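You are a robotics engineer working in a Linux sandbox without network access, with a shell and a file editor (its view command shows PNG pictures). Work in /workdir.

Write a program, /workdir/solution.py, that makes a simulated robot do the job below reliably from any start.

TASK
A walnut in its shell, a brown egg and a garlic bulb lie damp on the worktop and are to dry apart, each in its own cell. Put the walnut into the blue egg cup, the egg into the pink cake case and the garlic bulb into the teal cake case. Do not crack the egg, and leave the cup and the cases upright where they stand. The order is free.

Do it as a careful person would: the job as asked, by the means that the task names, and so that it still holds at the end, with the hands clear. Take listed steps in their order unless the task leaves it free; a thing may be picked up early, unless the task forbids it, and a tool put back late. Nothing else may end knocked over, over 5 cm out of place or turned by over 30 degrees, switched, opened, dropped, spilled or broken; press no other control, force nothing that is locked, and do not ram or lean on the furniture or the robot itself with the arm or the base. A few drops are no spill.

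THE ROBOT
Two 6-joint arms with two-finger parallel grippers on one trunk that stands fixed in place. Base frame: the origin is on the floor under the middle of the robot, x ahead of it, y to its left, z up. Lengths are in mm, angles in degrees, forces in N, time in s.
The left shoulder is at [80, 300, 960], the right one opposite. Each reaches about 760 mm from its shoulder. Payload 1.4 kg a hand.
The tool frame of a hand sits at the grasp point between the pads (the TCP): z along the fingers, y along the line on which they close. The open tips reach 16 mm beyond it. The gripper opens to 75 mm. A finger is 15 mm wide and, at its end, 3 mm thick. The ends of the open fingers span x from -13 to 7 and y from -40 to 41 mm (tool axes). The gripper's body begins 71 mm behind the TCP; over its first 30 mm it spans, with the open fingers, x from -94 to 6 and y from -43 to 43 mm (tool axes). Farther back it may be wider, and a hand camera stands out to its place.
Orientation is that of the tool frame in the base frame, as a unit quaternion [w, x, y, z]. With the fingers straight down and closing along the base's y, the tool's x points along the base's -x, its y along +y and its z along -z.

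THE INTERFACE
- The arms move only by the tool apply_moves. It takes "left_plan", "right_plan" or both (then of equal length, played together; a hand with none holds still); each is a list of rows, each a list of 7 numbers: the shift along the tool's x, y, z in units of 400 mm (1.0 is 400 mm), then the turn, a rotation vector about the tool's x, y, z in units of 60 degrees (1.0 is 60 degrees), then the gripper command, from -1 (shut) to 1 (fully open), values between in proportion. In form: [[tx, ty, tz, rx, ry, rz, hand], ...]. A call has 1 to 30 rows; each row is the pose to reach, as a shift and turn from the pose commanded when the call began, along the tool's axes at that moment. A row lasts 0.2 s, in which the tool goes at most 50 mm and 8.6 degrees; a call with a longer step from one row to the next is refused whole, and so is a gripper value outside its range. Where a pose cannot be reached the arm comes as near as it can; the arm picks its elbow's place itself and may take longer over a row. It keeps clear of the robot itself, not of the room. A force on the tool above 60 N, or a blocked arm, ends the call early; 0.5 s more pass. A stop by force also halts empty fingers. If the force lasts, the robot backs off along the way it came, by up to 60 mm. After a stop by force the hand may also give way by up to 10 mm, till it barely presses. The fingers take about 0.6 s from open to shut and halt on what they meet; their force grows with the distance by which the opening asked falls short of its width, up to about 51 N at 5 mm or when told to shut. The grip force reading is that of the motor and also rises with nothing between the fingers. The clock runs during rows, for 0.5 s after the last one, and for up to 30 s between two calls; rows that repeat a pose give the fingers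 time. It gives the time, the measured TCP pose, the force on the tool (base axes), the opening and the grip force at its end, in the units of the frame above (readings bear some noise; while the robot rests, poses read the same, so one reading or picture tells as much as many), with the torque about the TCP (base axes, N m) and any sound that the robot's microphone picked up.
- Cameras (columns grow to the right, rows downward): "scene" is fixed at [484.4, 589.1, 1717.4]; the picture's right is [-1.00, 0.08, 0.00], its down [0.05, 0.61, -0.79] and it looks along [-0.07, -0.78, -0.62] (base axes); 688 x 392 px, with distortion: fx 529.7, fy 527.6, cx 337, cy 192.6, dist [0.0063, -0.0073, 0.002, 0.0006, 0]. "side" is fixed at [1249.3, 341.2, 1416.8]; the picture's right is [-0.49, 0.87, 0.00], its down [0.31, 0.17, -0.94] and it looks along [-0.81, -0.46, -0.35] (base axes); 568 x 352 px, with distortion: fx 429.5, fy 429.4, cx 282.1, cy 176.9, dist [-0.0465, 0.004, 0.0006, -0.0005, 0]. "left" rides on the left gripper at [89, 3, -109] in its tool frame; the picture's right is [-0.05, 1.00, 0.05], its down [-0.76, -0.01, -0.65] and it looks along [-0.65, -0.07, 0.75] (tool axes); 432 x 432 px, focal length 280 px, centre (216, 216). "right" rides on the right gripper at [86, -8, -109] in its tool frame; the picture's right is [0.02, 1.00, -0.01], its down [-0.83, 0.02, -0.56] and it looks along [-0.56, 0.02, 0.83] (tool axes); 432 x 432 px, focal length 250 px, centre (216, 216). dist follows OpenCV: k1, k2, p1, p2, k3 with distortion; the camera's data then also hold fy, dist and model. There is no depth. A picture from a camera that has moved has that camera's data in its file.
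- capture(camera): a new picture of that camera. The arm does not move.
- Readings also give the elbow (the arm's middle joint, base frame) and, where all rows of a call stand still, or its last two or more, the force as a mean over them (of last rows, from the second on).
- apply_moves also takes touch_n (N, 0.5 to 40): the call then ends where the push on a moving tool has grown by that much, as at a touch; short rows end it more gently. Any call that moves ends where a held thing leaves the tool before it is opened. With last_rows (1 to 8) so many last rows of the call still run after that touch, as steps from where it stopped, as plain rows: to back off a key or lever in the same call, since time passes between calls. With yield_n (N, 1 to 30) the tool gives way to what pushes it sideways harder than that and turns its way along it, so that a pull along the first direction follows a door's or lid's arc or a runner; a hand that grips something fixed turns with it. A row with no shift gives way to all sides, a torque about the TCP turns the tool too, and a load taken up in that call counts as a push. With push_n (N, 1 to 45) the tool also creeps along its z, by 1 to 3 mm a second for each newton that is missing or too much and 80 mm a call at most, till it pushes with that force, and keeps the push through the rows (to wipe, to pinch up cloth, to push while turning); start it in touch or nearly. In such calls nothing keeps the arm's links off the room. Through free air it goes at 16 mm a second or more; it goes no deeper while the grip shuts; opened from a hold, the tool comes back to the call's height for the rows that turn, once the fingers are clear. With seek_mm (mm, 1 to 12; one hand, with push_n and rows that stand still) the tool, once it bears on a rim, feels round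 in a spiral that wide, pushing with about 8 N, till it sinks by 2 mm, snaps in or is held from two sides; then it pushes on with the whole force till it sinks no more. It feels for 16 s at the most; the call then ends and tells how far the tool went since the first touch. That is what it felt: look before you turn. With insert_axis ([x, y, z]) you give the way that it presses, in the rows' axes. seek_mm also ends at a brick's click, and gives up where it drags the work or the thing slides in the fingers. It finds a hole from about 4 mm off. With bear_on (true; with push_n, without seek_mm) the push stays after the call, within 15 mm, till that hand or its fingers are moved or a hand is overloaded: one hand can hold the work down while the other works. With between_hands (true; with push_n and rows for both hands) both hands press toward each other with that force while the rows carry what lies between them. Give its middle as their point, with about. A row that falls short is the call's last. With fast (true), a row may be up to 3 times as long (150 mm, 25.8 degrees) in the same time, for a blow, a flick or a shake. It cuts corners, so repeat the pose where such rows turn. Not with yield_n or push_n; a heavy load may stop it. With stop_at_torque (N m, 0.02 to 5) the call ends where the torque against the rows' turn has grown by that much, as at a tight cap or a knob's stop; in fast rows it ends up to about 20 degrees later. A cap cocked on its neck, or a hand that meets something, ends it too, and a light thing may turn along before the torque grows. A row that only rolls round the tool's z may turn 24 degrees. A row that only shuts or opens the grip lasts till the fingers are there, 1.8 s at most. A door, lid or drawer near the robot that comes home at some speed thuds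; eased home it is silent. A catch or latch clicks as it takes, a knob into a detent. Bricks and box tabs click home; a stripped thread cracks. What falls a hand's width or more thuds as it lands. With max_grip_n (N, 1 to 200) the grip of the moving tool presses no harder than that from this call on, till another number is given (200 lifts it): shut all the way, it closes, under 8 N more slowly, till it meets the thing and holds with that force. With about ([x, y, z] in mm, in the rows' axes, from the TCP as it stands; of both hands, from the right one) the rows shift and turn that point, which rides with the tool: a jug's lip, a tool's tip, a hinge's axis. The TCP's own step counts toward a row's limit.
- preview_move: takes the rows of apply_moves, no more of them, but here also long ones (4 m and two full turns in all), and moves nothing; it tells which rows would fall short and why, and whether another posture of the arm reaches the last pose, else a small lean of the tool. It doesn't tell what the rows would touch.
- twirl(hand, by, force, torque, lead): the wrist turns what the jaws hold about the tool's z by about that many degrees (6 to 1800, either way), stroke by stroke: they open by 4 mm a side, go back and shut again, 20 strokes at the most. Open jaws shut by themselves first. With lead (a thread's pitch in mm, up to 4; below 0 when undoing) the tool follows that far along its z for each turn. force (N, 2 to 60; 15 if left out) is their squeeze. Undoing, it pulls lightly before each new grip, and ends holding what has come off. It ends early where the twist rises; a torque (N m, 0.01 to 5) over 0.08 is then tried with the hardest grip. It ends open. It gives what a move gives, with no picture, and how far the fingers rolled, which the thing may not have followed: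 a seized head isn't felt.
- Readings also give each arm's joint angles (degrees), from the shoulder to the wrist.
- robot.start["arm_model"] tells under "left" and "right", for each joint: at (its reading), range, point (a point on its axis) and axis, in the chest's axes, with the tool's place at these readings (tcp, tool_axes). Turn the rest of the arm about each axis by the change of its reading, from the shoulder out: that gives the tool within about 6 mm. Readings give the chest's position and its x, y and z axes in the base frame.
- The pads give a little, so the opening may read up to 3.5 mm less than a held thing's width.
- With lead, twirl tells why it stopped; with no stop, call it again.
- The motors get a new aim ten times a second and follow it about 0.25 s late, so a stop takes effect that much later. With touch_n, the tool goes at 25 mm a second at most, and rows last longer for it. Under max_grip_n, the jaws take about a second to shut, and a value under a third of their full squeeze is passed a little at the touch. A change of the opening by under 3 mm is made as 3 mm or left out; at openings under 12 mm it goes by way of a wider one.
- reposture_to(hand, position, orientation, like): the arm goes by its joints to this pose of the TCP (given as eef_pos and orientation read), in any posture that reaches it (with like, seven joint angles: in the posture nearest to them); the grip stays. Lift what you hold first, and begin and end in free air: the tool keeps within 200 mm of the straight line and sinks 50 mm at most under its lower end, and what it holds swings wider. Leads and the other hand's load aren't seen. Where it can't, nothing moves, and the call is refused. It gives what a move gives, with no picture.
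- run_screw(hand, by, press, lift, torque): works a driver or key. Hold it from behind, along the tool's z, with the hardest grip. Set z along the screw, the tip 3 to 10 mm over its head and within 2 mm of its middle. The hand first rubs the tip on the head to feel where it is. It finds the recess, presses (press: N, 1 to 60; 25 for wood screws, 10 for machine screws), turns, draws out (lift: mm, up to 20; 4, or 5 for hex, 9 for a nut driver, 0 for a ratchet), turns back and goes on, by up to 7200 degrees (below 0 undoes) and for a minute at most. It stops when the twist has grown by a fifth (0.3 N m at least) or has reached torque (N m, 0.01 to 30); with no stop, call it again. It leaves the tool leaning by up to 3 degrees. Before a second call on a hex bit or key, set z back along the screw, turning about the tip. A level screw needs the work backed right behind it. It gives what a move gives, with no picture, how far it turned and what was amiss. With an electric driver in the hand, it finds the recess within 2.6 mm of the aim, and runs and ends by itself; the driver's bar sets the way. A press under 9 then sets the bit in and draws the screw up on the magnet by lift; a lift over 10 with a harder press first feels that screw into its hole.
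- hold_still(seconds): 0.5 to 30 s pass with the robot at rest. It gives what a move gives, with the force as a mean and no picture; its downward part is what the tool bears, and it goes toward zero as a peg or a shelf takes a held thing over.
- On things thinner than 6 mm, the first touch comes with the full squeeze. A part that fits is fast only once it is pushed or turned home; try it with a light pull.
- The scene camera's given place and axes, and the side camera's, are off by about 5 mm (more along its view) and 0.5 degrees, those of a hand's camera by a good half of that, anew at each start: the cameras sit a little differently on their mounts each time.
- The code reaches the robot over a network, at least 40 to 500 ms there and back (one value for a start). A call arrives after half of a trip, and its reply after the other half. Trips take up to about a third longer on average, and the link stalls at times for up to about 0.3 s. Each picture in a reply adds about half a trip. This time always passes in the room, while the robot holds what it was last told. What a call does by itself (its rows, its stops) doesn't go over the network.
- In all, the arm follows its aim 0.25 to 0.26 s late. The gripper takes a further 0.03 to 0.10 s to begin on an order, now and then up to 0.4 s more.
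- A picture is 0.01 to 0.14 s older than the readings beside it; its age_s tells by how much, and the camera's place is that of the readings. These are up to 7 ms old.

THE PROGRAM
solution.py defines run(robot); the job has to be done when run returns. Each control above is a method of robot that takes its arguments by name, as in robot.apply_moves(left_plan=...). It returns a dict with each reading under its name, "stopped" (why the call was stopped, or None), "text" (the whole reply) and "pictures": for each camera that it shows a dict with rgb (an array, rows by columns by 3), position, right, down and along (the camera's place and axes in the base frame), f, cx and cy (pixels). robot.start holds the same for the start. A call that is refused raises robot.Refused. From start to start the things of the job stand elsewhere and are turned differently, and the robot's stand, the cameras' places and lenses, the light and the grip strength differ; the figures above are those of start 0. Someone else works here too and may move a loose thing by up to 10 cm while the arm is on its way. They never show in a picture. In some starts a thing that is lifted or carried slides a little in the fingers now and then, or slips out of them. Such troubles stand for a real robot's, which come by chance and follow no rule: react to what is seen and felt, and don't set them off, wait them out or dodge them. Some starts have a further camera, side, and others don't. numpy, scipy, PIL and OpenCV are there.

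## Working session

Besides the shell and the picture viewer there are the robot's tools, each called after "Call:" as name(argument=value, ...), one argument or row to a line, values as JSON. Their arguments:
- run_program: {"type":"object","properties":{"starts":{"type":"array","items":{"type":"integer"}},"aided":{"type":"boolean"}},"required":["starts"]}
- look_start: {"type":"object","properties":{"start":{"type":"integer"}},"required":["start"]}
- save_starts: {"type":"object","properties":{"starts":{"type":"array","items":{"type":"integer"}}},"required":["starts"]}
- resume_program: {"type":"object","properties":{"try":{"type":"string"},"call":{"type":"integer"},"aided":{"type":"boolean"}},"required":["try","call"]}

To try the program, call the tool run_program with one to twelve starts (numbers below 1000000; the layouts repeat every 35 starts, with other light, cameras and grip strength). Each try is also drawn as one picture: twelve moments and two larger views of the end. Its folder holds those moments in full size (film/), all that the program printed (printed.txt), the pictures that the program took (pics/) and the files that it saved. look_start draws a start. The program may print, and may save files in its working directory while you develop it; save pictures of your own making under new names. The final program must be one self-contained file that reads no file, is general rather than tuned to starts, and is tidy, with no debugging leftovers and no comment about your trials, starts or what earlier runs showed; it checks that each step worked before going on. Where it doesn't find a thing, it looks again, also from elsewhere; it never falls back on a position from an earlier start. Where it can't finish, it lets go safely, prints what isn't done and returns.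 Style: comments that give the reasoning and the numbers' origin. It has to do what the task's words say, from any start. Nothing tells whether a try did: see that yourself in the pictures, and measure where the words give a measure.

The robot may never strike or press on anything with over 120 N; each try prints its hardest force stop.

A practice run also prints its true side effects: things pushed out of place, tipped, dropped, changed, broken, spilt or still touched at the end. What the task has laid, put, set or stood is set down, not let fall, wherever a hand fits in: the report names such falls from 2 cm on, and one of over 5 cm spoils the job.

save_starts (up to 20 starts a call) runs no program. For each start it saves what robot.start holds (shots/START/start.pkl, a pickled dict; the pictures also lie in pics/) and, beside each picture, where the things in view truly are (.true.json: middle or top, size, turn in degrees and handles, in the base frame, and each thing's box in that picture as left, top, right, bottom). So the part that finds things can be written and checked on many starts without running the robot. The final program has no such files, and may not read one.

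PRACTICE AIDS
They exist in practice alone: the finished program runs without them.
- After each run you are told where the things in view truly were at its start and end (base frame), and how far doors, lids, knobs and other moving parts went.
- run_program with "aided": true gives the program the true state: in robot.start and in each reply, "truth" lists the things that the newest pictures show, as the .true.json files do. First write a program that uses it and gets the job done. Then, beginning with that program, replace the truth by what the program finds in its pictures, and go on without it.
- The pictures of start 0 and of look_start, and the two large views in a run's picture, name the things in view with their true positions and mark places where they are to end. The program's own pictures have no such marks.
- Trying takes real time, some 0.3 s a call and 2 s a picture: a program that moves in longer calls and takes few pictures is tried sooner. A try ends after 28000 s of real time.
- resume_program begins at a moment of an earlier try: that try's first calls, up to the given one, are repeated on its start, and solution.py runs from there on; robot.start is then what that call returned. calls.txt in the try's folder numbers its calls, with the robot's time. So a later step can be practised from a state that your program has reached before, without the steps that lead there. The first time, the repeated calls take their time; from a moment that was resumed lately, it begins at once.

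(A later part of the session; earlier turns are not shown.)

```bash
cd /workdir && ls && wc -l src/*.py && cat build.sh && cat src/60_move.py
```

```text
V.pkl
__pycache__
build.sh
col.py
dev.py
ds.pkl
dump.pkl
ed.py
exp.py
fing.py
fing2.py
fw.sh
glob.pkl
gs.pkl
kin.py
kinfit.py
lg.sh
lib.py
meas.pkl
mont.py
obs.pkl
old
per0.py
pics
reach.py
rp.py
runs
search.py
shots
snap.pkl
sol_dev_backup.py
solution.py
src
start0
steps.pkl
steps2.pkl
summ.py
t1.py
t_att.py
t_body.py
t_collect.py
t_d.py
t_d2.py
t_d3.py
t_d4.py
t_dec.py
t_dip.py
t_dist.py
t_dump.py
t_err.py
t_eval.py
t_far.py
t_ff.py
t_fr2.py
t_fric.py
t_glob.py
t_gs.py
t_gs2.py
t_j.py
t_meas.py
t_mount.py
t_par.py
t_plan.py
t_rel.py
t_replay.py
t_scene.py
t_set.py
t_set2.py
t_set3.py
t_sn2.py
t_sn3.py
t_sn4.py
t_sn5.py
t_snap.py
t_vc.py
t_vc2.py
t_yaw.py
t_yaw2.py
t_yaw3.py
t_yaw4.py
t_yaw5.py
t_yaw6.py
t_yaw7.py
t_yaw8.py
t_yaw9.py
v
vs.py
x_drag.py
x_env.py
x_far.py
x_set.py
   83 src/10_things.py
   64 src/20_arm.py
  210 src/30_vision.py
   42 src/35_mount.py
  228 src/40_map.py
  300 src/50_plan.py
  193 src/60_move.py
  268 src/70_job.py
 1388 total
#!/bin/bash
cd /workdir; cat src/*.py > solution.py; [ "$1" = dev ] && cat dev.py >> solution.py; python -m py_compile solution.py; wc -l solution.py
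# -------------------------------------------------------------------- moving

# Degrees by which the shoulder and the elbow stop short of their commands, and
# by which the shoulder sags; together they make up to 10 mm of height.
FRICTION, SAG = (0.7, 0.25), 0.16


class Arm:
    """Moves one arm, works its gripper and looks through its camera."""

    def __init__(self, robot, world, hand):
        self.robot, self.world, self.hand = robot, world, hand
        self.plan = Planner(world, hand)
        self.note(robot.start)
        self.command, self.home_swing = self.joints, self.joints[0]
        self.opening, self.load = OPEN, None
        view = View(hand, robot.start["pictures"][hand])
        (place,), (axes,) = forward(hand, self.joints)
        self.given_mount = world.mounts[hand] = (view.origin - place) @ axes, axes.T @ view.axes
        self.mount_errors = []

    def note(self, reply):
        axes = Rotation.from_quat(np.roll(reply[self.hand + "_orientation"], -1)).as_matrix()
        self.joints = inverse(self.hand, np.array(reply[self.hand + "_eef_pos"]), axes)[0][0]
        self.width, self.elbow = reply[self.hand + "_gripper_width"], reply[self.hand + "_elbow"]

    def pose(self):
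        """Where the tool truly is, as far as the map can tell."""
        (place,), (axes,) = self.world.tool_poses(self.hand, self.joints)
        return place, axes

    def play(self, path, **options):
        """Command these joint angles, one set to a row."""
        for first in range(0, len(path), 30):
            part = np.clip(path[first:first + 30], JOINT_LOW, JOINT_HIGH)
            places, axes = forward(self.hand, np.vstack([self.command, part]))
            rows = np.c_[(places[1:] - places[0]) @ axes[0] / 400, turn_of(axes[0].T @ axes[1:]) / 60,
                         np.full(len(part), 2 * self.opening / OPEN - 1)]
            reply = self.robot.apply_moves(**{self.hand + "_plan": rows.tolist()}, **options)
            self.note(reply)
            self.command = self.joints if reply["stopped"] else part[-1]
            if reply["stopped"]:
                raise Setback(f"the {self.hand} arm stopped: {reply['stopped']}")

    def follow(self, waypoints, step):
        """Go through joint waypoints at up to step mm and 7 degrees a row."""
        corners = np.vstack([self.command, waypoints])
        fine = np.vstack([corners[:1], *(np.linspace(a, b, 21)[1:] for a, b in zip(corners, corners[1:]))])
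        places, axes = forward(self.hand, fine)
        turns = turn_of(axes[1:] @ axes[:-1].transpose(0, 2, 1))
        clock = np.r_[0, np.cumsum(np.maximum(length(np.diff(places, axis=0)) / step, length(turns) / 7))]
        ticks = np.linspace(0, clock[-1], int(clock[-1]) + 2)[1:]
        self.play(np.transpose([np.interp(ticks, clock, angles) for angles in fine.T]))

    def travel(self, pose, margin=14.0, stay_low=False):
        """Go to a pose clear of what stands in the way; with stay_low, only up to the last climb."""
        end = self.plan.nearest(*pose)[0]
        path = self.plan.path(self.joints, end, max(self.width, self.opening), self.load, margin)
        if stay_low:
            heights = forward(self.hand, path)[0][:, 2]
            path = path[:np.flatnonzero(heights < heights.min() + 5)[-1] + 1]
        # The shoulder alone makes up for the height that friction and sag would cost.
        path[:, 1] += np.tanh(np.diff(path, axis=0, prepend=[self.joints])[:, 1:3] / 0.1) @ FRICTION - SAG
        self.follow(path, 22 if self.load else 35)

    def settle(self, pose, tolerance, slack=3.0):
        """Close in on a pose by the readings; gives the distance that is left.

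        Friction leaves the tool up to 10 mm to either side of a command, so
        each step covers only 70 % of the way. Each joint that moves adds its
        scatter, so as few move as will do while the tool is within slack degrees.
        """
        place, axes = pose
        few = np.eye(6)[[0, 1, 3]]
        for count in range(10):
            end, allowed = self.plan.nearest(place, axes)[0], tolerance + 0.25 * count
            read, told, goal = forward(self.hand, [self.joints, self.command, end])[0]
            if read[2] > max(told[2] + 18, goal[2]):
                # So far above its command it bears on something, with some 5 N: press no harder.
                end = self.plan.nearest(place + (read[2] - goal[2]) * UP, axes)[0]
                goal = forward(self.hand, end)[0][0]
            levers = forward(self.hand, self.joints + few)[0] - read
            angles = np.linalg.lstsq(levers.T, goal - read, rcond=None)[0]
            step = angles * (np.abs(angles) * length(levers) > allowed / 2) @ few
            askew = end - self.joints - step
            if max(abs(askew[1:4].sum()), *np.abs(askew[4:])) > slack + 0.1 * count:
                step = end - self.joints
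            elif length(goal - read) < allowed:
                break
            # The shoulder sticks till its command leads it by its friction: take most of that up at once.
            way, lead = np.sign(step[1]), (self.command - self.joints)[1:3] @ [1, 0.5] + SAG
            self.follow([self.command + 0.7 * step + few[1] * way * lack(way * lead, 0.7 * FRICTION[0])], 14)
        return length(self.pose()[0] - place)

    def back_off(self, distance):
        """Draw the hand out parallel to its pads, so that they brush nothing."""
        place, axes = self.pose()
        if self.settle((place + distance * way_out(axes), axes), 8) > distance / 2:
            raise Setback(f"the {self.hand} hand did not come away")

    def mask(self, view):
        """Mark this arm, as links 45 mm in radius, in a fixed camera's picture."""
        place, axes = self.pose()
        lens = place + axes @ self.given_mount[0]
        chain = np.array([PIVOT[self.hand], self.elbow, place + axes @ WRIST, place - 30 * axes[:, 2], lens])
        for link in zip(chain, chain[1:]):
            view.hide(np.array(link)[:, None] + 45 * np.vstack([np.eye(3), -np.eye(3)]))

    def set_fingers(self, opening, **options):
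        self.opening = min(opening, OPEN)
        self.play([self.command], **options)

    def scoop(self, width):
        """Narrow the fingers of a rolled hand to width, with the lower tip kept on the worktop.

        A tip that rose would roll the thing away before the upper pad got there.
        So shoulder and wrist lean on it with about 3 N and get time to follow.
        """
        self.play([self.joints + [0, 1.5, 0.4, 2.0, 0, 0]])
        while self.opening > width:
            self.set_fingers(self.opening - 3.1, max_grip_n=7)

    def let_go(self):
        """Open a little and draw out.

        Fingers that bear on a cell's wall would carry it off, so they close
        again by 3 mm first; if they were held up, they open anew higher up.
        """
        opening = self.width + LET_GO
        self.load = self.world.held = None
        for _ in range(3):
            self.set_fingers(opening)
            free = self.width > opening - 1.5
            self.set_fingers(self.width - 3.2)
            if free:
                break
            place, axes = self.pose()
            self.settle((place + 6 * UP, axes), 2)
        self.back_off(50)

    def lay_down(self):
        """The last resort: lower the load on the spot until it bears, and let go."""
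        place, axes = self.pose()
        place[2] = self.world.table + half_height(self.load.name) - axes[2] @ self.load.offset
        self.settle((place, axes), 2)
        self.let_go()

    def look(self):
        """Take a picture into the map; gives the names of the things that it shows."""
        world = self.world
        view = View(self.hand, self.robot.capture(camera=self.hand)["pictures"][self.hand])
        lens, lens_axes = self.given_mount
        axes = view.axes @ lens_axes.T
        place = view.origin - axes @ lens
        self.joints = inverse(self.hand, place, axes)[0][0]
        error = mount_error(view, place, axes, self.width) if self.width > OPEN - 1 else None
        if error is not None:
            self.mount_errors.append(error)
            world.mounts[self.hand] = lens + np.median(self.mount_errors, axis=0), lens_axes
        view.origin = place + axes @ world.mounts[self.hand][0]
        view.hide(place + np.array([(x, y, -64) for x in (-94, 9) for y in (-70, 70)]) @ axes.T)
        view.hide(place + np.array([(9, y, z) for z in (-64, -110) for y in (-70, 70)]) @ axes.T)
        if self.load:
            self.find_load(view)
        for side in (-1, 1):
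            sections = place + finger_corners(side, self.width) @ axes.T
            for k in range(len(sections) - 1):
                view.hide(sections[k:k + 2])
        self.view = view
        # Things farther than 380 mm are seen too flat to be of use.
        names = [name for name in world.sought() if name not in world.stays
                 or length(world.middle(name) - view.origin) < 380]
        return world.take_in(view, self.joints, names)

    def find_load(self, view):
        """Refit where the held thing sits between the pads, and mask it in the picture."""
        load, (lens, lens_axes) = self.load, self.world.mounts[self.hand]
        # Seen as if the hand still stood as at the grip, the thing lies level.
        view.origin, view.axes = load.axes @ lens, load.axes @ lens_axes
        middle, score = search(view, load.name, view.around(load.axes @ load.offset, 16))
        normals = outline(view, load.name, middle, load.oval) @ view.axes.T if score > 0.3 else []
        if len(normals) >= 5:
            reach = self.world.scale(load.name) * extent(load.name, normals, load.oval)
            misses = normals @ (load.axes @ load.offset - view.origin) + reach
            slopes = normals @ load.axes * [1, 0, 1]
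            # The outline tells the distance only weakly, and that of an uneven egg or bulb hardly at all.
            damping = (0.2 if load.name == "walnut" else 2.0) * np.eye(3)
            load.offset = load.offset - np.linalg.solve(slopes.T @ slopes + damping, slopes.T @ misses)
        middle = load.axes @ load.offset
        view.hide(middle + 1.1 * view.rim(load.name, middle, 16, load.oval))
        (view.origin,), (view.axes,) = self.world.camera_poses(self.hand, self.joints[None])
```

```bash
cd /workdir && cat src/70_job.py && cat ed.py lg.sh
```

```text
# ------------------------------------------------------------------- the job

TRIES = 6  # setbacks with one thing before it is given up
FAR = 660.0  # beyond this the hand has to lie flat to get there
ROLLED = 20.0  # pads that lean more than this hold a thing by their lower edges


class Job:
    def __init__(self, robot):
        self.robot, self.world = robot, Map()
        self.arms = [Arm(robot, self.world, hand) for hand in HANDS]
        self.fixed = [camera for camera in CAMERAS if camera in robot.start["pictures"] and camera not in HANDS]
        self.busy, self.fetched, self.setbacks = None, set(), dict.fromkeys(JOBS, 0)

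    def survey(self, pictures=None):
        """Look through the fixed cameras; gives the things that they show in their cells."""
        world, placed = self.world, set()
        for camera in self.fixed:
            view = View(camera, (pictures or self.robot.capture(camera=camera)["pictures"])[camera])
            for arm in self.arms:
                arm.mask(view)
            world.take_in(view, np.r_[view.origin, turn_of(view.axes)], world.sought())
            placed |= {thing for thing in world.placed if world.shows_placed(view, thing)}
        return placed

    def rise(self, arm):
        """Straight up first: the hands start below the worktop's edge, or in the sink."""
        place, _ = arm.pose()
        place[2] = max(place[2], self.world.table + 110)
        axes = attitude(arm.home_swing, np.arange(0.0, 60.0, 2.0), 0.0)
        joints, _ = inverse(arm.hand, place, axes)
        arm.follow([joints[np.argmin(arm.plan.strain(place, axes))]], 35)
        self.park(arm)

    def park(self, arm):
        place = PIVOT[arm.hand] + turn(arm.home_swing * UP) @ [235, 0, 75]
        arm.travel((place, attitude(arm.home_swing, 12.0, 0.0)), 30)

    def take(self, arm):
        """Only one arm is out at a time."""
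        if self.busy not in (None, arm):
            self.park(self.busy)
        self.busy = arm
        return arm

    def seek(self, name):
        """Find a thing that the map lacks: by the fixed cameras, then by the hands' from high up."""
        if name not in self.world.stays:
            self.take(None)
            self.survey()
        for arm, swing in [(arm, swing) for arm in self.arms[::-1] for swing in (0, 30, -30)]:
            if name in self.world.stays:
                return
            place = PIVOT[arm.hand] + turn(swing * UP) @ [340, 0, 120]
            self.take(arm).travel((place, attitude(swing, 15.0, 0.0)), 30)
            arm.look()
        if name not in self.world.stays:
            raise Setback(f"the {name} is nowhere to be seen")

    def inspect(self, arm, name):
        """See the thing with the hand camera, or strike it off the map."""
        world, arm.opening = self.world, OPEN
        for azimuth in (0, 25, -25):
            # Until this camera has seen something, the hand may be 35 mm lower than read.
            margin = 30 if arm.hand in world.cameras else 55
            arm.travel(arm.plan.look(name, margin, azimuth).pose(world), margin - 10)
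            if name in arm.look():
                return
            self.survey()
        world.refuted.append((name, world.middle(name)))
        del world.stays[name]
        raise Setback(f"the {name} was not where it was expected")

    def close_in(self, arm, aim):
        """Bring the open fingers round the thing in stages, with a look at each."""
        world, rolled = self.world, slope(aim.axes) > ROLLED
        # A flat hand has its body within millimetres of the worktop.
        slack = 1.0 if aim.choice[1] > 50 else 3.0
        arm.opening = aim.opening
        arm.settle(aim.approach(world, READY - 10), 8)
        for out in (20, 3, 0) if rolled else (20, 3):
            if out == 0:
                # The lower finger has to draw in, or the hand would stand on it.
                aim.play = 3.5
                arm.set_fingers(aim.opening)
            before = world.middle(aim.name)
            arm.settle(aim.approach(world, out), 4 if out else 2, slack)
            arm.look()
            if length(world.middle(aim.name) - before) > 9:
                raise Setback(f"the {aim.name} moved as the hand came down")
        if rolled:
            arm.settle(aim.pose(world, up=4), 1.5, slack)
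        if arm.settle(aim.pose(world), 1.5, slack if rolled else 2 * slack) > 9:
            raise Setback(f"the hand did not get down to the {aim.name}")
        if rolled:
            arm.look()
            place, axes = arm.pose()
            beyond = ((world.middle(aim.name) - place) @ axes - PAD_CORNER) @ unit(np.array([3, 0, 2]))
            # 5 mm off its middle, a walnut's shell slants by 20 degrees: it would be squeezed out of reach.
            if beyond > 5 + 0.5 * self.setbacks[aim.name]:
                raise Setback(f"the {aim.name} lies {beyond:.0f} mm beyond the pads' corners")
            if arm.plan.room(aim)[0] < 2:
                arm.scoop(aim.width - 3)

    def pick(self, arm, thing):
        """Grip and lift the thing; tells whether the grip is a sound one."""
        world = self.world
        self.inspect(arm, thing)
        aim = arm.plan.grasp(thing)
        for _ in range(5):
            stay = world.stays[thing]
            arm.travel(aim.approach(world, READY))
            if thing not in arm.look():
                self.inspect(arm, thing)
            moved = world.stays[thing] != stay
            aim = arm.plan.grasp(thing, None if moved else aim)
            if not moved and length(turn_of(aim.axes @ arm.pose()[1].T)) < 12:
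                break
        self.close_in(arm, aim)
        arm.set_fingers(0, max_grip_n=GRIP_FORCE)
        if not 0.7 * aim.width < arm.width < aim.width + 8:
            raise Setback(f"the fingers shut to {arm.width:.0f} mm on the {thing}, not to {aim.width:.0f}")
        place, axes = arm.pose()
        arm.load = Load(thing, (world.middle(thing) - place) @ axes * [1, 0, 1], axes, world.oval(thing))
        # A stretched arm can only rise if it also draws in.
        lift = LIFT * UP - 4 * arm.plan.outward(thing)
        del world.stays[thing]
        world.held = thing
        arm.settle((place + lift, axes), 5)
        arm.look()
        return (slope(axes) < ROLLED and length(arm.load.offset - GRIP_POINT[thing]) < 5
                and arm.width < 2 * world.scale(thing) * HALF_AXES[thing][1] + 4)

    def set_down(self, arm):
        load, (place, axes) = arm.load, arm.pose()
        aim = arm.plan.rest(load, place + axes @ load.offset, arm.width)
        arm.travel(aim.pose(self.world, up=LIFT - 2))
        arm.settle(aim.pose(self.world), 2, slack=7)
        place, axes = arm.pose()
        self.world.begin_stay(load.name, place + axes @ load.offset)
        arm.let_go()

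    def put(self, arm, cell):
        world, thing = self.world, arm.load.name
        aim = arm.plan.release(arm.load, cell, arm.width)
        for stay_low in (True, False, False, False):
            arm.travel(aim.pose(world, up=12), stay_low=stay_low)
            arm.look()
            aim = arm.plan.release(arm.load, cell, arm.width, aim)
            if length((aim.pose(world)[0] - arm.pose()[0])[:2]) < 15:
                break
        arm.settle(aim.pose(world, up=7), 3.5)
        # No turn of the wrist now: that may overshoot, and an egg breaks where it tips its case.
        if arm.settle(aim.pose(world), 1.5, slack=7) > 8:
            raise Setback(f"the {thing} did not get down into the {cell}")
        world.placed.add(thing)
        arm.let_go()
        self.confirm(arm, thing)

    def confirm(self, arm, thing):
        """See the thing in its cell with the hand camera, or count it as not placed."""
        world = self.world
        for azimuth in (None, 0, 30):
            if azimuth is not None:
                arm.travel(arm.plan.look(JOBS[thing], 30, azimuth).pose(world))
            arm.look()
            arm.opening = OPEN
            if world.shows_placed(arm.view, thing):
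                return
        world.placed.remove(thing)
        raise Setback(f"the {thing} is not seen in the {JOBS[thing]}")

    def distance(self, arm, name):
        return length((self.world.foot(name) - PIVOT[arm.hand])[:2])

    def nearest_arm(self, *names):
        return min(self.arms, key=lambda arm: max(self.distance(arm, name) for name in names))

    def transfer(self, thing):
        cell = JOBS[thing]
        self.seek(cell)
        self.seek(thing)
        arm = self.take(self.nearest_arm(thing, cell))
        self.inspect(arm, cell)
        if self.pick(arm, thing) or thing in self.fetched:
            self.put(arm, cell)
        else:
            # A poor grip only serves to fetch the thing to where a sound one can be had.
            self.set_down(arm)
            self.fetched.add(thing)

    def recover(self):
        """After a setback: empty the hand, park the arm and look at everything anew."""
        world, arm, lost = self.world, self.busy, None
        if arm is None:
            return
        if arm.load:
            arm.set_fingers(0)
            if arm.width > HALF_AXES[arm.load.name][1]:
                self.set_down(arm)
            else:
                lost, arm.load, world.held = world.held, None, None
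        if arm.opening == 0:
            arm.set_fingers(arm.width + 12)
        place, _ = arm.pose()
        if place[2] < world.table + 80:
            arm.back_off(READY)
        arm.opening = OPEN
        if lost and length((place - world.foot(JOBS[lost]))[:2]) < 45:
            # It may have slipped straight into its cell.
            world.placed.add(lost)
            self.attempt(self.confirm, arm, lost)
        self.take(None)
        self.survey()

    def review(self):
        """See that all still lies in its cell: by the fixed cameras or else from close by."""
        self.take(None)
        for thing in sorted(self.world.placed - self.survey()):
            self.confirm(self.take(self.nearest_arm(JOBS[thing])), thing)
        self.take(None)

    def attempt(self, step, *arguments):
        """Tells whether the step worked, and prints what was amiss."""
        try:
            step(*arguments)
        except (Setback, self.robot.Refused, np.linalg.LinAlgError) as setback:
            print(f"Setback: {setback}.")
            return False
        return True

    def next_thing(self):
        """The nearest thing that is left, for up to three tries in a row.

        Far ones go first, as the wrist then lies too low to clear a filled cell.
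        """
        def urgency(thing):
            reach = self.distance(self.nearest_arm(thing), thing) if thing in self.world.stays else FAR
            return self.setbacks[thing] // 3, reach <= FAR, reach

        left = [thing for thing in JOBS if thing not in self.world.placed and self.setbacks[thing] < TRIES]
        return min(left, key=urgency, default=None)

    def fill_cells(self):
        while thing := self.next_thing():
            if not self.attempt(self.transfer, thing):
                self.setbacks[thing] += 1
                if not any(self.attempt(self.recover) for _ in range(3)):
                    if self.busy and self.busy.load:
                        self.busy.lay_down()
                    raise Setback("the arm does not come free")
        self.review()

    def work(self):
        self.attempt(self.survey, self.robot.start["pictures"])
        for arm in self.arms:
            self.attempt(self.rise, arm)
        self.attempt(self.survey)
        # Further rounds mend what the review finds amiss.
        if not any(self.attempt(self.fill_cells) for _ in range(3)):
            self.attempt(self.recover)
        for thing in JOBS:
            if thing not in self.world.placed:
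                print(f"Not done: the {thing} is not in the {JOBS[thing]}.")


def run(robot):
    Job(robot).work()
import os
os.chdir('/workdir')
import glob
P=lambda p: p if p.endswith('.py') else glob.glob(f'src/{p}*')[0]
def sub(path, a, b):
    path=P(path);s=open(path).read(); assert s.count(a)==1,(path,a,s.count(a)); open(path,'w').write(s.replace(a,b))
def between(path,a,b,new):
    path=P(path);s=open(path).read(); i=s.index(a); j=s.index(b,i); open(path,'w').write(s[:i]+new+s[j:])
#!/bin/bash
# lg.sh RUN t0 t1
awk -v a=$2 -v b=$3 '$1+0>=a && $1+0<=b' runs/$1/out.txt | grep -v "  path" | sed 's/ q \[.*//; s/table [0-9.]* \[[^]]*\]//; s/array//g; s/  */ /g' | cut -c1-170
```

```bash
cd /workdir && cat src/10_things.py src/20_arm.py src/30_vision.py src/35_mount.py
```

```text
import copy
from dataclasses import dataclass

import cv2
import numpy as np
from scipy import linalg, ndimage
from scipy.spatial.transform import Rotation

UP = np.array([0.0, 0.0, 1.0])
HANDS = ("left", "right")
CAMERAS = ("scene", "side", *HANDS)

# ------------------------------------------------------------------ things

JOBS = {"walnut": "blue cup", "egg": "pink case", "garlic": "teal case"}
# Nominal sizes; each thing's own scale is fitted from the pictures. The loose
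# things are ellipsoids (half length, half width, half height), the cells are
# stacks of circles (radius, height over the worktop).
HALF_AXES = {"egg": (27.0, 20.8, 20.0), "walnut": (17.0, 14.3, 14.1),
             "garlic": (21.2, 21.2, 20.3)}
CASE = ((21.6, 0.5), (31.7, 28.5))
CIRCLES = {"pink case": CASE, "teal case": CASE,
           "blue cup": ((17.8, 0.5), (21.1, 24.0), (22.1, 46.8))}
NAMES = (*CIRCLES, *HALF_AXES)  # the least mistakable first
# Colour against the white worktop, in the plane of log(R/G) and log(G/B),
# which cancels cast and exposure: hue, its tolerance (degrees), least chroma.
COLOURS = {"walnut": (63, 24, 0.25), "egg": (38, 27, 0.18),
           "blue cup": (-128, 32, 0.22), "pink case": (-22, 30, 0.22),
           "teal case": (180, 25, 0.45)}
# Where a thing's middle goes between the pads: 8 to 10 mm behind the tips, so
# that it hangs well into its cell while the tips are still above the rim.
GRIP_POINT = {"walnut": (-1, 0, 8), "egg": (-1, 0, 6), "garlic": (-1, 0, 6)}
GRIP_FORCE = 16  # over twenty times an egg's weight, and half of what cracks it
LET_GO = 7.0  # the pads give by 1 mm, and the opening changes in steps of 3 mm or more


def length(v):
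    return np.linalg.norm(v, axis=-1)


def unit(v):
    return v / np.maximum(length(v), 1e-9)[..., None]


def lack(value, least):
    return np.maximum(least - value, 0)


def disc(radius, step):
    """A grid of level offsets that fills a circle."""
    steps = step * np.arange(-(radius // step), radius // step + 1)
    grid = np.stack(np.meshgrid(steps, steps, [0.0]), -1).reshape(-1, 3)
    return grid[length(grid) <= radius]


def turn(rotation_vector):
    """Rotation matrices of rotation vectors in degrees."""
    return Rotation.from_rotvec(rotation_vector, degrees=True).as_matrix()


def turn_of(matrix):
    return Rotation.from_matrix(matrix).as_rotvec(degrees=True)


def half_height(name):
    return HALF_AXES[name][2] if name in HALF_AXES else CIRCLES[name][-1][1] / 2


def extent(name, directions, oval=(0.0, 0.0)):
    """How far the thing reaches from its middle along unit directions.

    oval is the cosine and sine of twice the long axis's heading. In this form
    the heading enters linearly, and (0, 0) stands for a heading not yet known.
    """
    x, y, z = np.moveaxis(directions, -1, 0)
    if name in CIRCLES:
        return np.max([r * np.hypot(x, y) + (h - half_height(name)) * z
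                       for r, h in CIRCLES[name]], axis=0)
    a, b, c = np.square(HALF_AXES[name])
    lengthwise = oval[0] * (x * x - y * y) + oval[1] * 2 * x * y
    return np.sqrt(np.abs((a + b) / 2 * (x * x + y * y) + (a - b) / 2 * lengthwise + c * z * z))


# -------------------------------------------------------- the arm's geometry

# Links as robot.start["arm_model"] gives them. The last two joint axes cross
# at WRIST (tool frame), so the inverse kinematics has a closed form.
SHOULDER_OUT, UPPER_ARM, FOREARM, FOREARM_BEND, WRIST_LINK = 20.0, 264.0, 252.25, 13.76, 74.0
WRIST = np.array([-44.0, 0.0, -166.3])
PIVOT = {"left": np.array([60.0, 300.0, 960.0]), "right": np.array([60.0, -300.0, 960.0])}
# Swing, shoulder, elbow (from straight on), wrist pitch, wrist yaw, roll.
JOINT_LOW = np.array([-148.0, -88.0, FOREARM_BEND + 4, -88.0, -88.0, -118.0])
JOINT_HIGH = np.array([148.0, 118.0, 175.0, 88.0, 88.0, 118.0])
LEAST_BEND = 6.0  # a straighter elbow gains under 1 mm, and its angle goes wild
OPEN = 75.0


def attitude(azimuth, tilt, roll):
    """Tool axes: fingers tilted from straight down toward an azimuth, then rolled."""
    angles = np.stack(np.broadcast_arrays(azimuth, 180.0 - np.asarray(tilt), roll), -1)
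    return Rotation.from_euler("ZYZ", angles, degrees=True).as_matrix()


def forward(hand, joints):
    """TCP places and tool axes for rows of joint angles."""
    swing, shoulder, elbow, pitch, yaw, roll = np.atleast_2d(joints).T
    lean = shoulder + elbow + pitch
    links = np.radians([shoulder, shoulder + elbow - FOREARM_BEND, lean])
    lengths = np.array([UPPER_ARM, FOREARM, WRIST_LINK])
    plane = turn(swing[:, None] * UP)
    in_plane = np.stack([SHOULDER_OUT + lengths @ np.sin(links), 0 * swing, lengths @ np.cos(links)], -1)
    axes = plane @ Rotation.from_euler("YXZ", np.c_[lean, yaw, roll], degrees=True).as_matrix()
    return PIVOT[hand] + np.einsum("nij,nj->ni", plane, in_plane) - axes @ WRIST, axes


def inverse(hand, places, axes, least_bend=0.0):
    """Joint angles for rows of poses, and by how many mm the arm is too short."""
    axes = np.reshape(axes, (-1, 3, 3))
    wrist = places + axes @ WRIST - PIVOT[hand]
    swing = np.degrees(np.arctan2(wrist[:, 1], wrist[:, 0]))
    m = turn(-swing[:, None] * UP) @ axes
    lean = np.arctan2(m[:, 0, 2], m[:, 2, 2]) % (2 * np.pi)
    yaw, roll = -np.arcsin(np.clip(m[:, 1, 2], -1, 1)), np.arctan2(m[:, 1, 0], m[:, 1, 1])
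    out = np.hypot(wrist[:, 0], wrist[:, 1]) - SHOULDER_OUT - WRIST_LINK * np.sin(lean)
    up = wrist[:, 2] - WRIST_LINK * np.cos(lean)
    cos = (out ** 2 + up ** 2 - UPPER_ARM ** 2 - FOREARM ** 2) / (2 * UPPER_ARM * FOREARM)
    bend = np.maximum(np.arccos(np.clip(cos, -1, 1)), np.radians(least_bend))
    span = FOREARM * np.sin(bend), UPPER_ARM + FOREARM * np.cos(bend)
    shoulder = np.arctan2(out, up) - np.arctan2(*span)
    elbow = bend + np.radians(FOREARM_BEND)
    joints = np.c_[swing, np.degrees([shoulder, elbow, lean - shoulder - elbow, yaw, roll]).T]
    return joints, np.hypot(out, up) - np.hypot(*span)


# A finger is a wedge: (z, least x, greatest x, thickness) of its sections in
# the tool frame, from the data sheet and its outline in the hand camera.
FINGER = np.array([(16, -5, 7, 3.5), (0, -16, 7, 4.5), (-16, -27, 7, 6.5),
                   (-38, -43, 8, 16.0), (-62, -60, 9, 25.0)])
PAD_CORNER = (7, 0, 16)  # the one that comes nearest to the worktop


def finger_corners(side, opening):
    """Corners of the sections of one finger (side -1 or 1): sections x 4 x 3."""
    return np.array([[(x, side * (opening / 2 + t), z) for x in (low, high) for t in (0, thickness)]
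                     for z, low, high, thickness in FINGER])


# ------------------------------------------------------------------ pictures

class View:
    """One picture with its camera's pose and lens."""

    def __init__(self, camera, picture):
        self.camera = camera
        self.origin = np.array(picture["position"], float)
        rows = [picture["right"], picture["down"], picture["along"]]
        self.axes = Rotation.from_matrix(np.transpose(rows)).as_matrix()
        # The given centre counts from the picture's corner, array indices
        # from the first pixel's middle: half a pixel apart.
        self.lens = np.array([[picture["f"], 0, picture["cx"] - 0.5],
                              [0, picture.get("fy", picture["f"]), picture["cy"] - 0.5], [0, 0, 1]])
        self.distortion = np.array(picture.get("dist", np.zeros(5)), float)
        self.rgb = cv2.GaussianBlur(np.asarray(picture["rgb"], np.float32), (0, 0), 0.8)
        # The added 8 grey levels keep the grain of dark parts from reading as colour.
        red, green, blue = np.moveaxis(np.log(self.rgb + 8), -1, 0)
        colour = np.dstack([red - green, green - blue, (red + green + blue) / 3])
        # The brighter half of a picture of this white kitchen is its white point.
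        some = colour.reshape(-1, 3)[::7]
        self.colour = colour - np.median(some[some[:, 2] >= np.median(some[:, 2])], axis=0)
        self.hidden = np.zeros(self.rgb.shape[:2], np.uint8)

    def project(self, points):
        """Pixels of base-frame points; far outside for those not before the lens."""
        local = (points - self.origin) @ self.axes
        x, y = np.moveaxis(local[..., :2] / np.maximum(local[..., 2:], 1e-3), -1, 0)
        k1, k2, p1, p2, k3 = self.distortion[:5]
        behind = (local[..., 2] < 5) | (x * x + y * y > 6)
        x, y = np.where(behind, 0, x), np.where(behind, 0, y)
        r2 = x * x + y * y
        radial = 1 + r2 * (k1 + r2 * (k2 + r2 * k3))
        bent = np.stack([x * radial + 2 * p1 * x * y + p2 * (r2 + 2 * x * x),
                         y * radial + p1 * (r2 + 2 * y * y) + 2 * p2 * x * y], -1)
        return np.where(behind[..., None], -1e4, bent * np.diag(self.lens)[:2] + self.lens[:2, 2])

    def rays(self, pixels):
        """Unit rays, in the camera's axes, through pixels."""
        flat = cv2.undistortPoints(np.reshape(pixels, (-1, 1, 2)).astype(float), self.lens, self.distortion)
        return unit(np.c_[flat[:, 0], np.ones(len(flat))])

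    def shows(self, pixels):
        """Which pixels are in the picture and not behind the own gripper."""
        height, width = self.hidden.shape
        u, v = np.moveaxis(np.rint(pixels).astype(int), -1, 0)
        inside = (u > 0) & (u < width - 1) & (v > 0) & (v < height - 1)
        return inside & (self.hidden[np.clip(v, 0, height - 1), np.clip(u, 0, width - 1)] == 0)

    def hide(self, points, grow=2):
        """Mark the convex outline of the points as showing nothing behind it."""
        pixels = self.project(np.reshape(points, (-1, 3)))
        pixels = pixels[pixels[:, 0] > -1e3]
        if len(pixels) > 2:
            hull = cv2.convexHull(np.rint(pixels).astype(np.int32))
            cv2.fillConvexPoly(self.hidden, hull, 1)
            cv2.polylines(self.hidden, [hull], True, 1, 2 * grow)

    def around(self, middle, reach):
        """Places across the line of sight, up to reach mm from middle."""
        sight = unit(middle - self.origin)
        across = unit(np.cross(sight, UP))
        return middle + disc(reach, 2.0) @ [across, np.cross(sight, across), sight]

    def rim(self, name, middles, count, oval=(0.0, 0.0)):
        """Offsets from the thing's middle to a rough outline that faces the camera."""
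        sight = unit(middles - self.origin)
        across = unit(np.cross(sight, UP))
        angles = np.linspace(0, 2 * np.pi, count, endpoint=False)[:, None]
        spokes = across[..., None, :] * np.cos(angles) + np.cross(sight, across)[..., None, :] * np.sin(angles)
        return spokes * extent(name, spokes, oval)[..., None]


def sample(image, pixels):
    at = [pixels[..., 1], pixels[..., 0]]
    return np.stack([ndimage.map_coordinates(image[..., k], at, order=1, mode="nearest") for k in range(3)], -1)


def chroma(colour):
    return np.hypot(colour[..., 0], colour[..., 1])


def hue_error(colour, hue):
    return np.abs((np.degrees(np.arctan2(colour[..., 1], colour[..., 0])) - hue + 180) % 360 - 180)


def warmth(colour):
    """Yellowness; garlic has 0.05 to 0.15 more of it than the worktop beside it."""
    return 0.5 * colour[..., 0] + colour[..., 1]


def pale(colour):
    """Neither coloured nor as dark as the gripper: worktop, wall or garlic."""
    return (chroma(colour) < 0.3) & (colour[..., 2] > -1.15)


def has_colour(name, colour):
    if name == "garlic":
        return pale(colour)
    hue, tolerance, least = COLOURS[name]
    # The gripper and deep shadows are dully brown too, so a dark brown has to be a strong one.
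    darkest = np.where((name in CIRCLES) | (chroma(colour) > 0.45), -2.4, -1.8)
    return (hue_error(colour, hue) < tolerance) & (chroma(colour) > least) & (colour[..., 2] > darkest)


def match(view, name, middles):
    """Score, up to about 1, for the thing being at each of the places.

    Along 12 spokes its colour has to show inside the outline and end outside
    it, so size tells the egg from the walnut and both from woodwork.
    """
    middles = np.atleast_2d(middles)
    rings = np.array([0.3, 0.68, 1.4])[:, None, None, None]
    pixels = view.project(middles[:, None] + rings * view.rim(name, middles, 12))
    colour, shown = sample(view.colour, pixels), view.shows(pixels)

    def mean(values, where):
        return (values * where).sum((0, 2)) / np.maximum(where.sum((0, 2)), 1)

    inner = np.stack([mean(colour[:2, ..., k], shown[:2]) for k in range(3)], -1)
    if name == "garlic":
        around = shown[2:] & pale(colour[2:])
        step = np.clip((warmth(colour[:2]) - warmth(colour[2:])) / 0.05, -1, 4)
        step = np.where(pale(colour[:2]), np.tanh(1.3 * step), -1)
        score = mean(step, around & shown[:2]) * np.minimum(1, (around & shown[:2]).sum((0, 2)) / 14)
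        outer = np.stack([mean(colour[2:, ..., k], around) for k in range(3)], -1)
        score -= np.clip((hue_error(inner - outer, 62) - 20) / 40, 0, 1)
    else:
        own = has_colour(name, colour)
        score = mean(own[:2], shown[:2]) - mean(own[2:], shown[2:])
        score -= 0.15 * np.minimum(hue_error(inner, COLOURS[name][0]) / COLOURS[name][1], 2) ** 2
        score -= 0.15 * mean(~pale(colour[2:]), shown[2:])
    return score * np.clip(shown[:2].mean((0, 2)) * 2, 0, 1) * (0.9 + 0.1 * shown[:2].mean((0, 2)))


def search(view, name, middles, handicap=0.0):
    """The middle of the best scoring cluster among these places, and its score."""
    pixels = view.project(middles)
    colour = sample(view.colour, pixels)
    likely = view.shows(pixels) & has_colour(name, colour)
    if not likely.any():
        return None, 0.0
    scores = match(view, name, middles[likely]) - np.broadcast_to(handicap, len(middles))[likely]
    middles, top = middles[likely], np.argmax(scores)
    near = (scores > scores[top] - 0.06) & (length(middles - middles[top]) < 20)
    return middles[near].mean(0), scores[top]


def match_filled(view, thing, feet):
    """Score, up to 1, for the thing lying in its cell, and that upright at each of the feet.

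    The thing's colour has to fill the middle of the cell's mouth, and the
    cell's colour has to run round the near half of the rim.
    """
    radius, top = CIRCLES[JOBS[thing]][-1]
    near = unit((view.origin - feet.mean(0)) * [1, 1, 0])
    rim = turn(np.linspace(-80, 80, 9)[:, None] * UP) @ near * (radius - 3) + (top - 4) * UP
    shares = []
    for name, points in (thing, disc(7, 3.0) + top * UP), (JOBS[thing], rim):
        pixels = view.project(feet[:, None] + points)
        shown = view.shows(pixels)
        right = shown & has_colour(name, sample(view.colour, pixels))
        shares.append(right.sum(1) / np.maximum(shown.sum(1), 0.6 * len(points)))
    return np.minimum(*shares)


def outline(view, name, middle, oval):
    """Normals (camera axes) of the planes through the lens that graze the thing.

    The edge is sought on 72 spokes. Only the stretches against a plain
    background count, so a partly covered thing is still measured rightly.
    """
    centre = view.project(middle)
    spokes = view.project(middle + view.rim(name, middle, 72, oval)) - centre
    if length(spokes).max() > 150 or length(spokes).min() < 3:
        return np.empty((0, 3))
    way = unit(spokes)[:, None]
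    shares = np.linspace(0.45 if name in CIRCLES else 0.65, 1.4, 100)
    pixels = centre + shares[:, None] * spokes[:, None]
    gap = 2.0 if length(spokes).mean() < 15 else 3.0
    inner, outer = sample(view.colour, pixels - gap * way), sample(view.colour, pixels + gap * way)
    slope = np.linalg.norm(sample(view.rgb, pixels + 0.7 * way) - sample(view.rgb, pixels - 0.7 * way), axis=-1)
    before, after = sample(view.colour, pixels - 1.2 * way), sample(view.colour, pixels + 1.2 * way)
    if name == "garlic":
        fall = warmth(before - after)
        strength = pale(inner) * np.where(pale(outer), 500 * fall + 0.2 * slope * (fall > 0), slope)
        strength = ndimage.gaussian_filter1d(strength, 0.8, axis=0, mode="wrap")
    else:
        ends = ~has_colour(name, outer) | (chroma(outer) < 0.6 * chroma(inner))
        strength = slope + 200 * (chroma(before) - chroma(after))
        strength *= ndimage.uniform_filter1d(1.0 * (has_colour(name, inner) & ends), 3, axis=1)
    spoke, found = np.arange(72), strength.argmax(1)
    usual = ndimage.median_filter(found, 5, mode="wrap")
    found = np.where(np.abs(shares[found] - shares[usual]) > 0.06, usual, found)
    edge = pixels[spoke, found]
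    good = (strength.max(1) > 6) & pale(outer[spoke, found])
    good &= view.shows(edge + gap * way[:, 0]) & view.shows(edge)
    rays = view.rays(edge)
    sight = view.rays(centre)[0]
    flat = rays / (rays @ sight)[:, None] - sight
    first = unit(flat[0])
    angles = np.linspace(0, 2 * np.pi, 24, endpoint=False)[:, None]
    directions = first * np.cos(angles) + np.cross(sight, first) * np.sin(angles)
    reach = np.where(good, directions @ flat.T, -np.inf)
    # An outermost point at the end of a visible stretch is no true tangent.
    true = (good & np.roll(good, 1) & np.roll(good, -1))[reach.argmax(1)]
    true &= good[(directions @ unit(flat).T).argmax(1)] & (reach.max(1) >= (directions @ flat.T).max(1) - 0.003)
    return unit(directions[true] - reach.max(1)[true, None] * sight)


# Edges of a finger as the hand camera sees them: lines (x, distance from the
# pad, z) along the outer ridge, across the tip and along the pad's far side.
FINGER_EDGES = np.array([((8, 19.0, -46), (7, 9.2, -21)), ((7, 6.0, -12), (6, 3.5, 8)),
                         ((4.5, 2.2, 15.5), (4.5, 0.8, 15.5)), ((-8, 0, 12), (-36, 0, -28))])


def mount_error(view, place, axes, opening):
    """Where the hand camera truly sits (shift in tool axes), from the fingers' edges.

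    None if too few edges stand out against the background.
    """
    rows, shifts = [], []
    for side in (-1, 1):
        lines = (FINGER_EDGES + [0, opening / 2, 0]) * [1, side, 1] @ axes.T + place
        points = np.concatenate([np.linspace(*line, 5) for line in lines])
        pixels = view.project(points)
        along = np.repeat(unit(view.project(lines[:, 1]) - view.project(lines[:, 0])), 5, axis=0)
        outward = side * along[:, ::-1] * [-1, 1]

        def brightening(at, span):
            return (sample(view.rgb, at + span * outward) - sample(view.rgb, at - span * outward)).mean(-1)

        # A mount error of 10 mm moves a finger by some 18 pixels.
        grid = np.mgrid[-18:19, -18:19].reshape(2, -1).T
        whole = grid[np.tanh(brightening(pixels + grid[:, None], 1.5) / 80).sum(1).argmax()]
        steps = np.arange(-4, 4.01, 0.2)
        profile = brightening(pixels + whole + steps[:, None, None] * outward, 0.7)
        peak = np.maximum(profile - 0.6 * profile.max(0), 0) + 1e-9
        clear = profile.max(0) > 15
        motion = np.stack([view.project(points - axis) - pixels for axis in axes.T], -1)
        rows.append(np.einsum("ni,nij->nj", outward, motion)[clear])
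        shifts.append((outward @ whole + steps @ peak / peak.sum(0))[clear])
        if clear.sum() < 16:
            return None
    rows, shifts = np.concatenate(rows), np.concatenate(shifts)
    weights = np.ones(len(shifts))
    for _ in range(8):
        error = np.linalg.solve(rows.T * weights @ rows + np.eye(3) / 25, rows.T * weights @ shifts)
        weights = 1 / (1 + (rows @ error - shifts) ** 2)
    return error if weights.mean() > 0.6 else None
```

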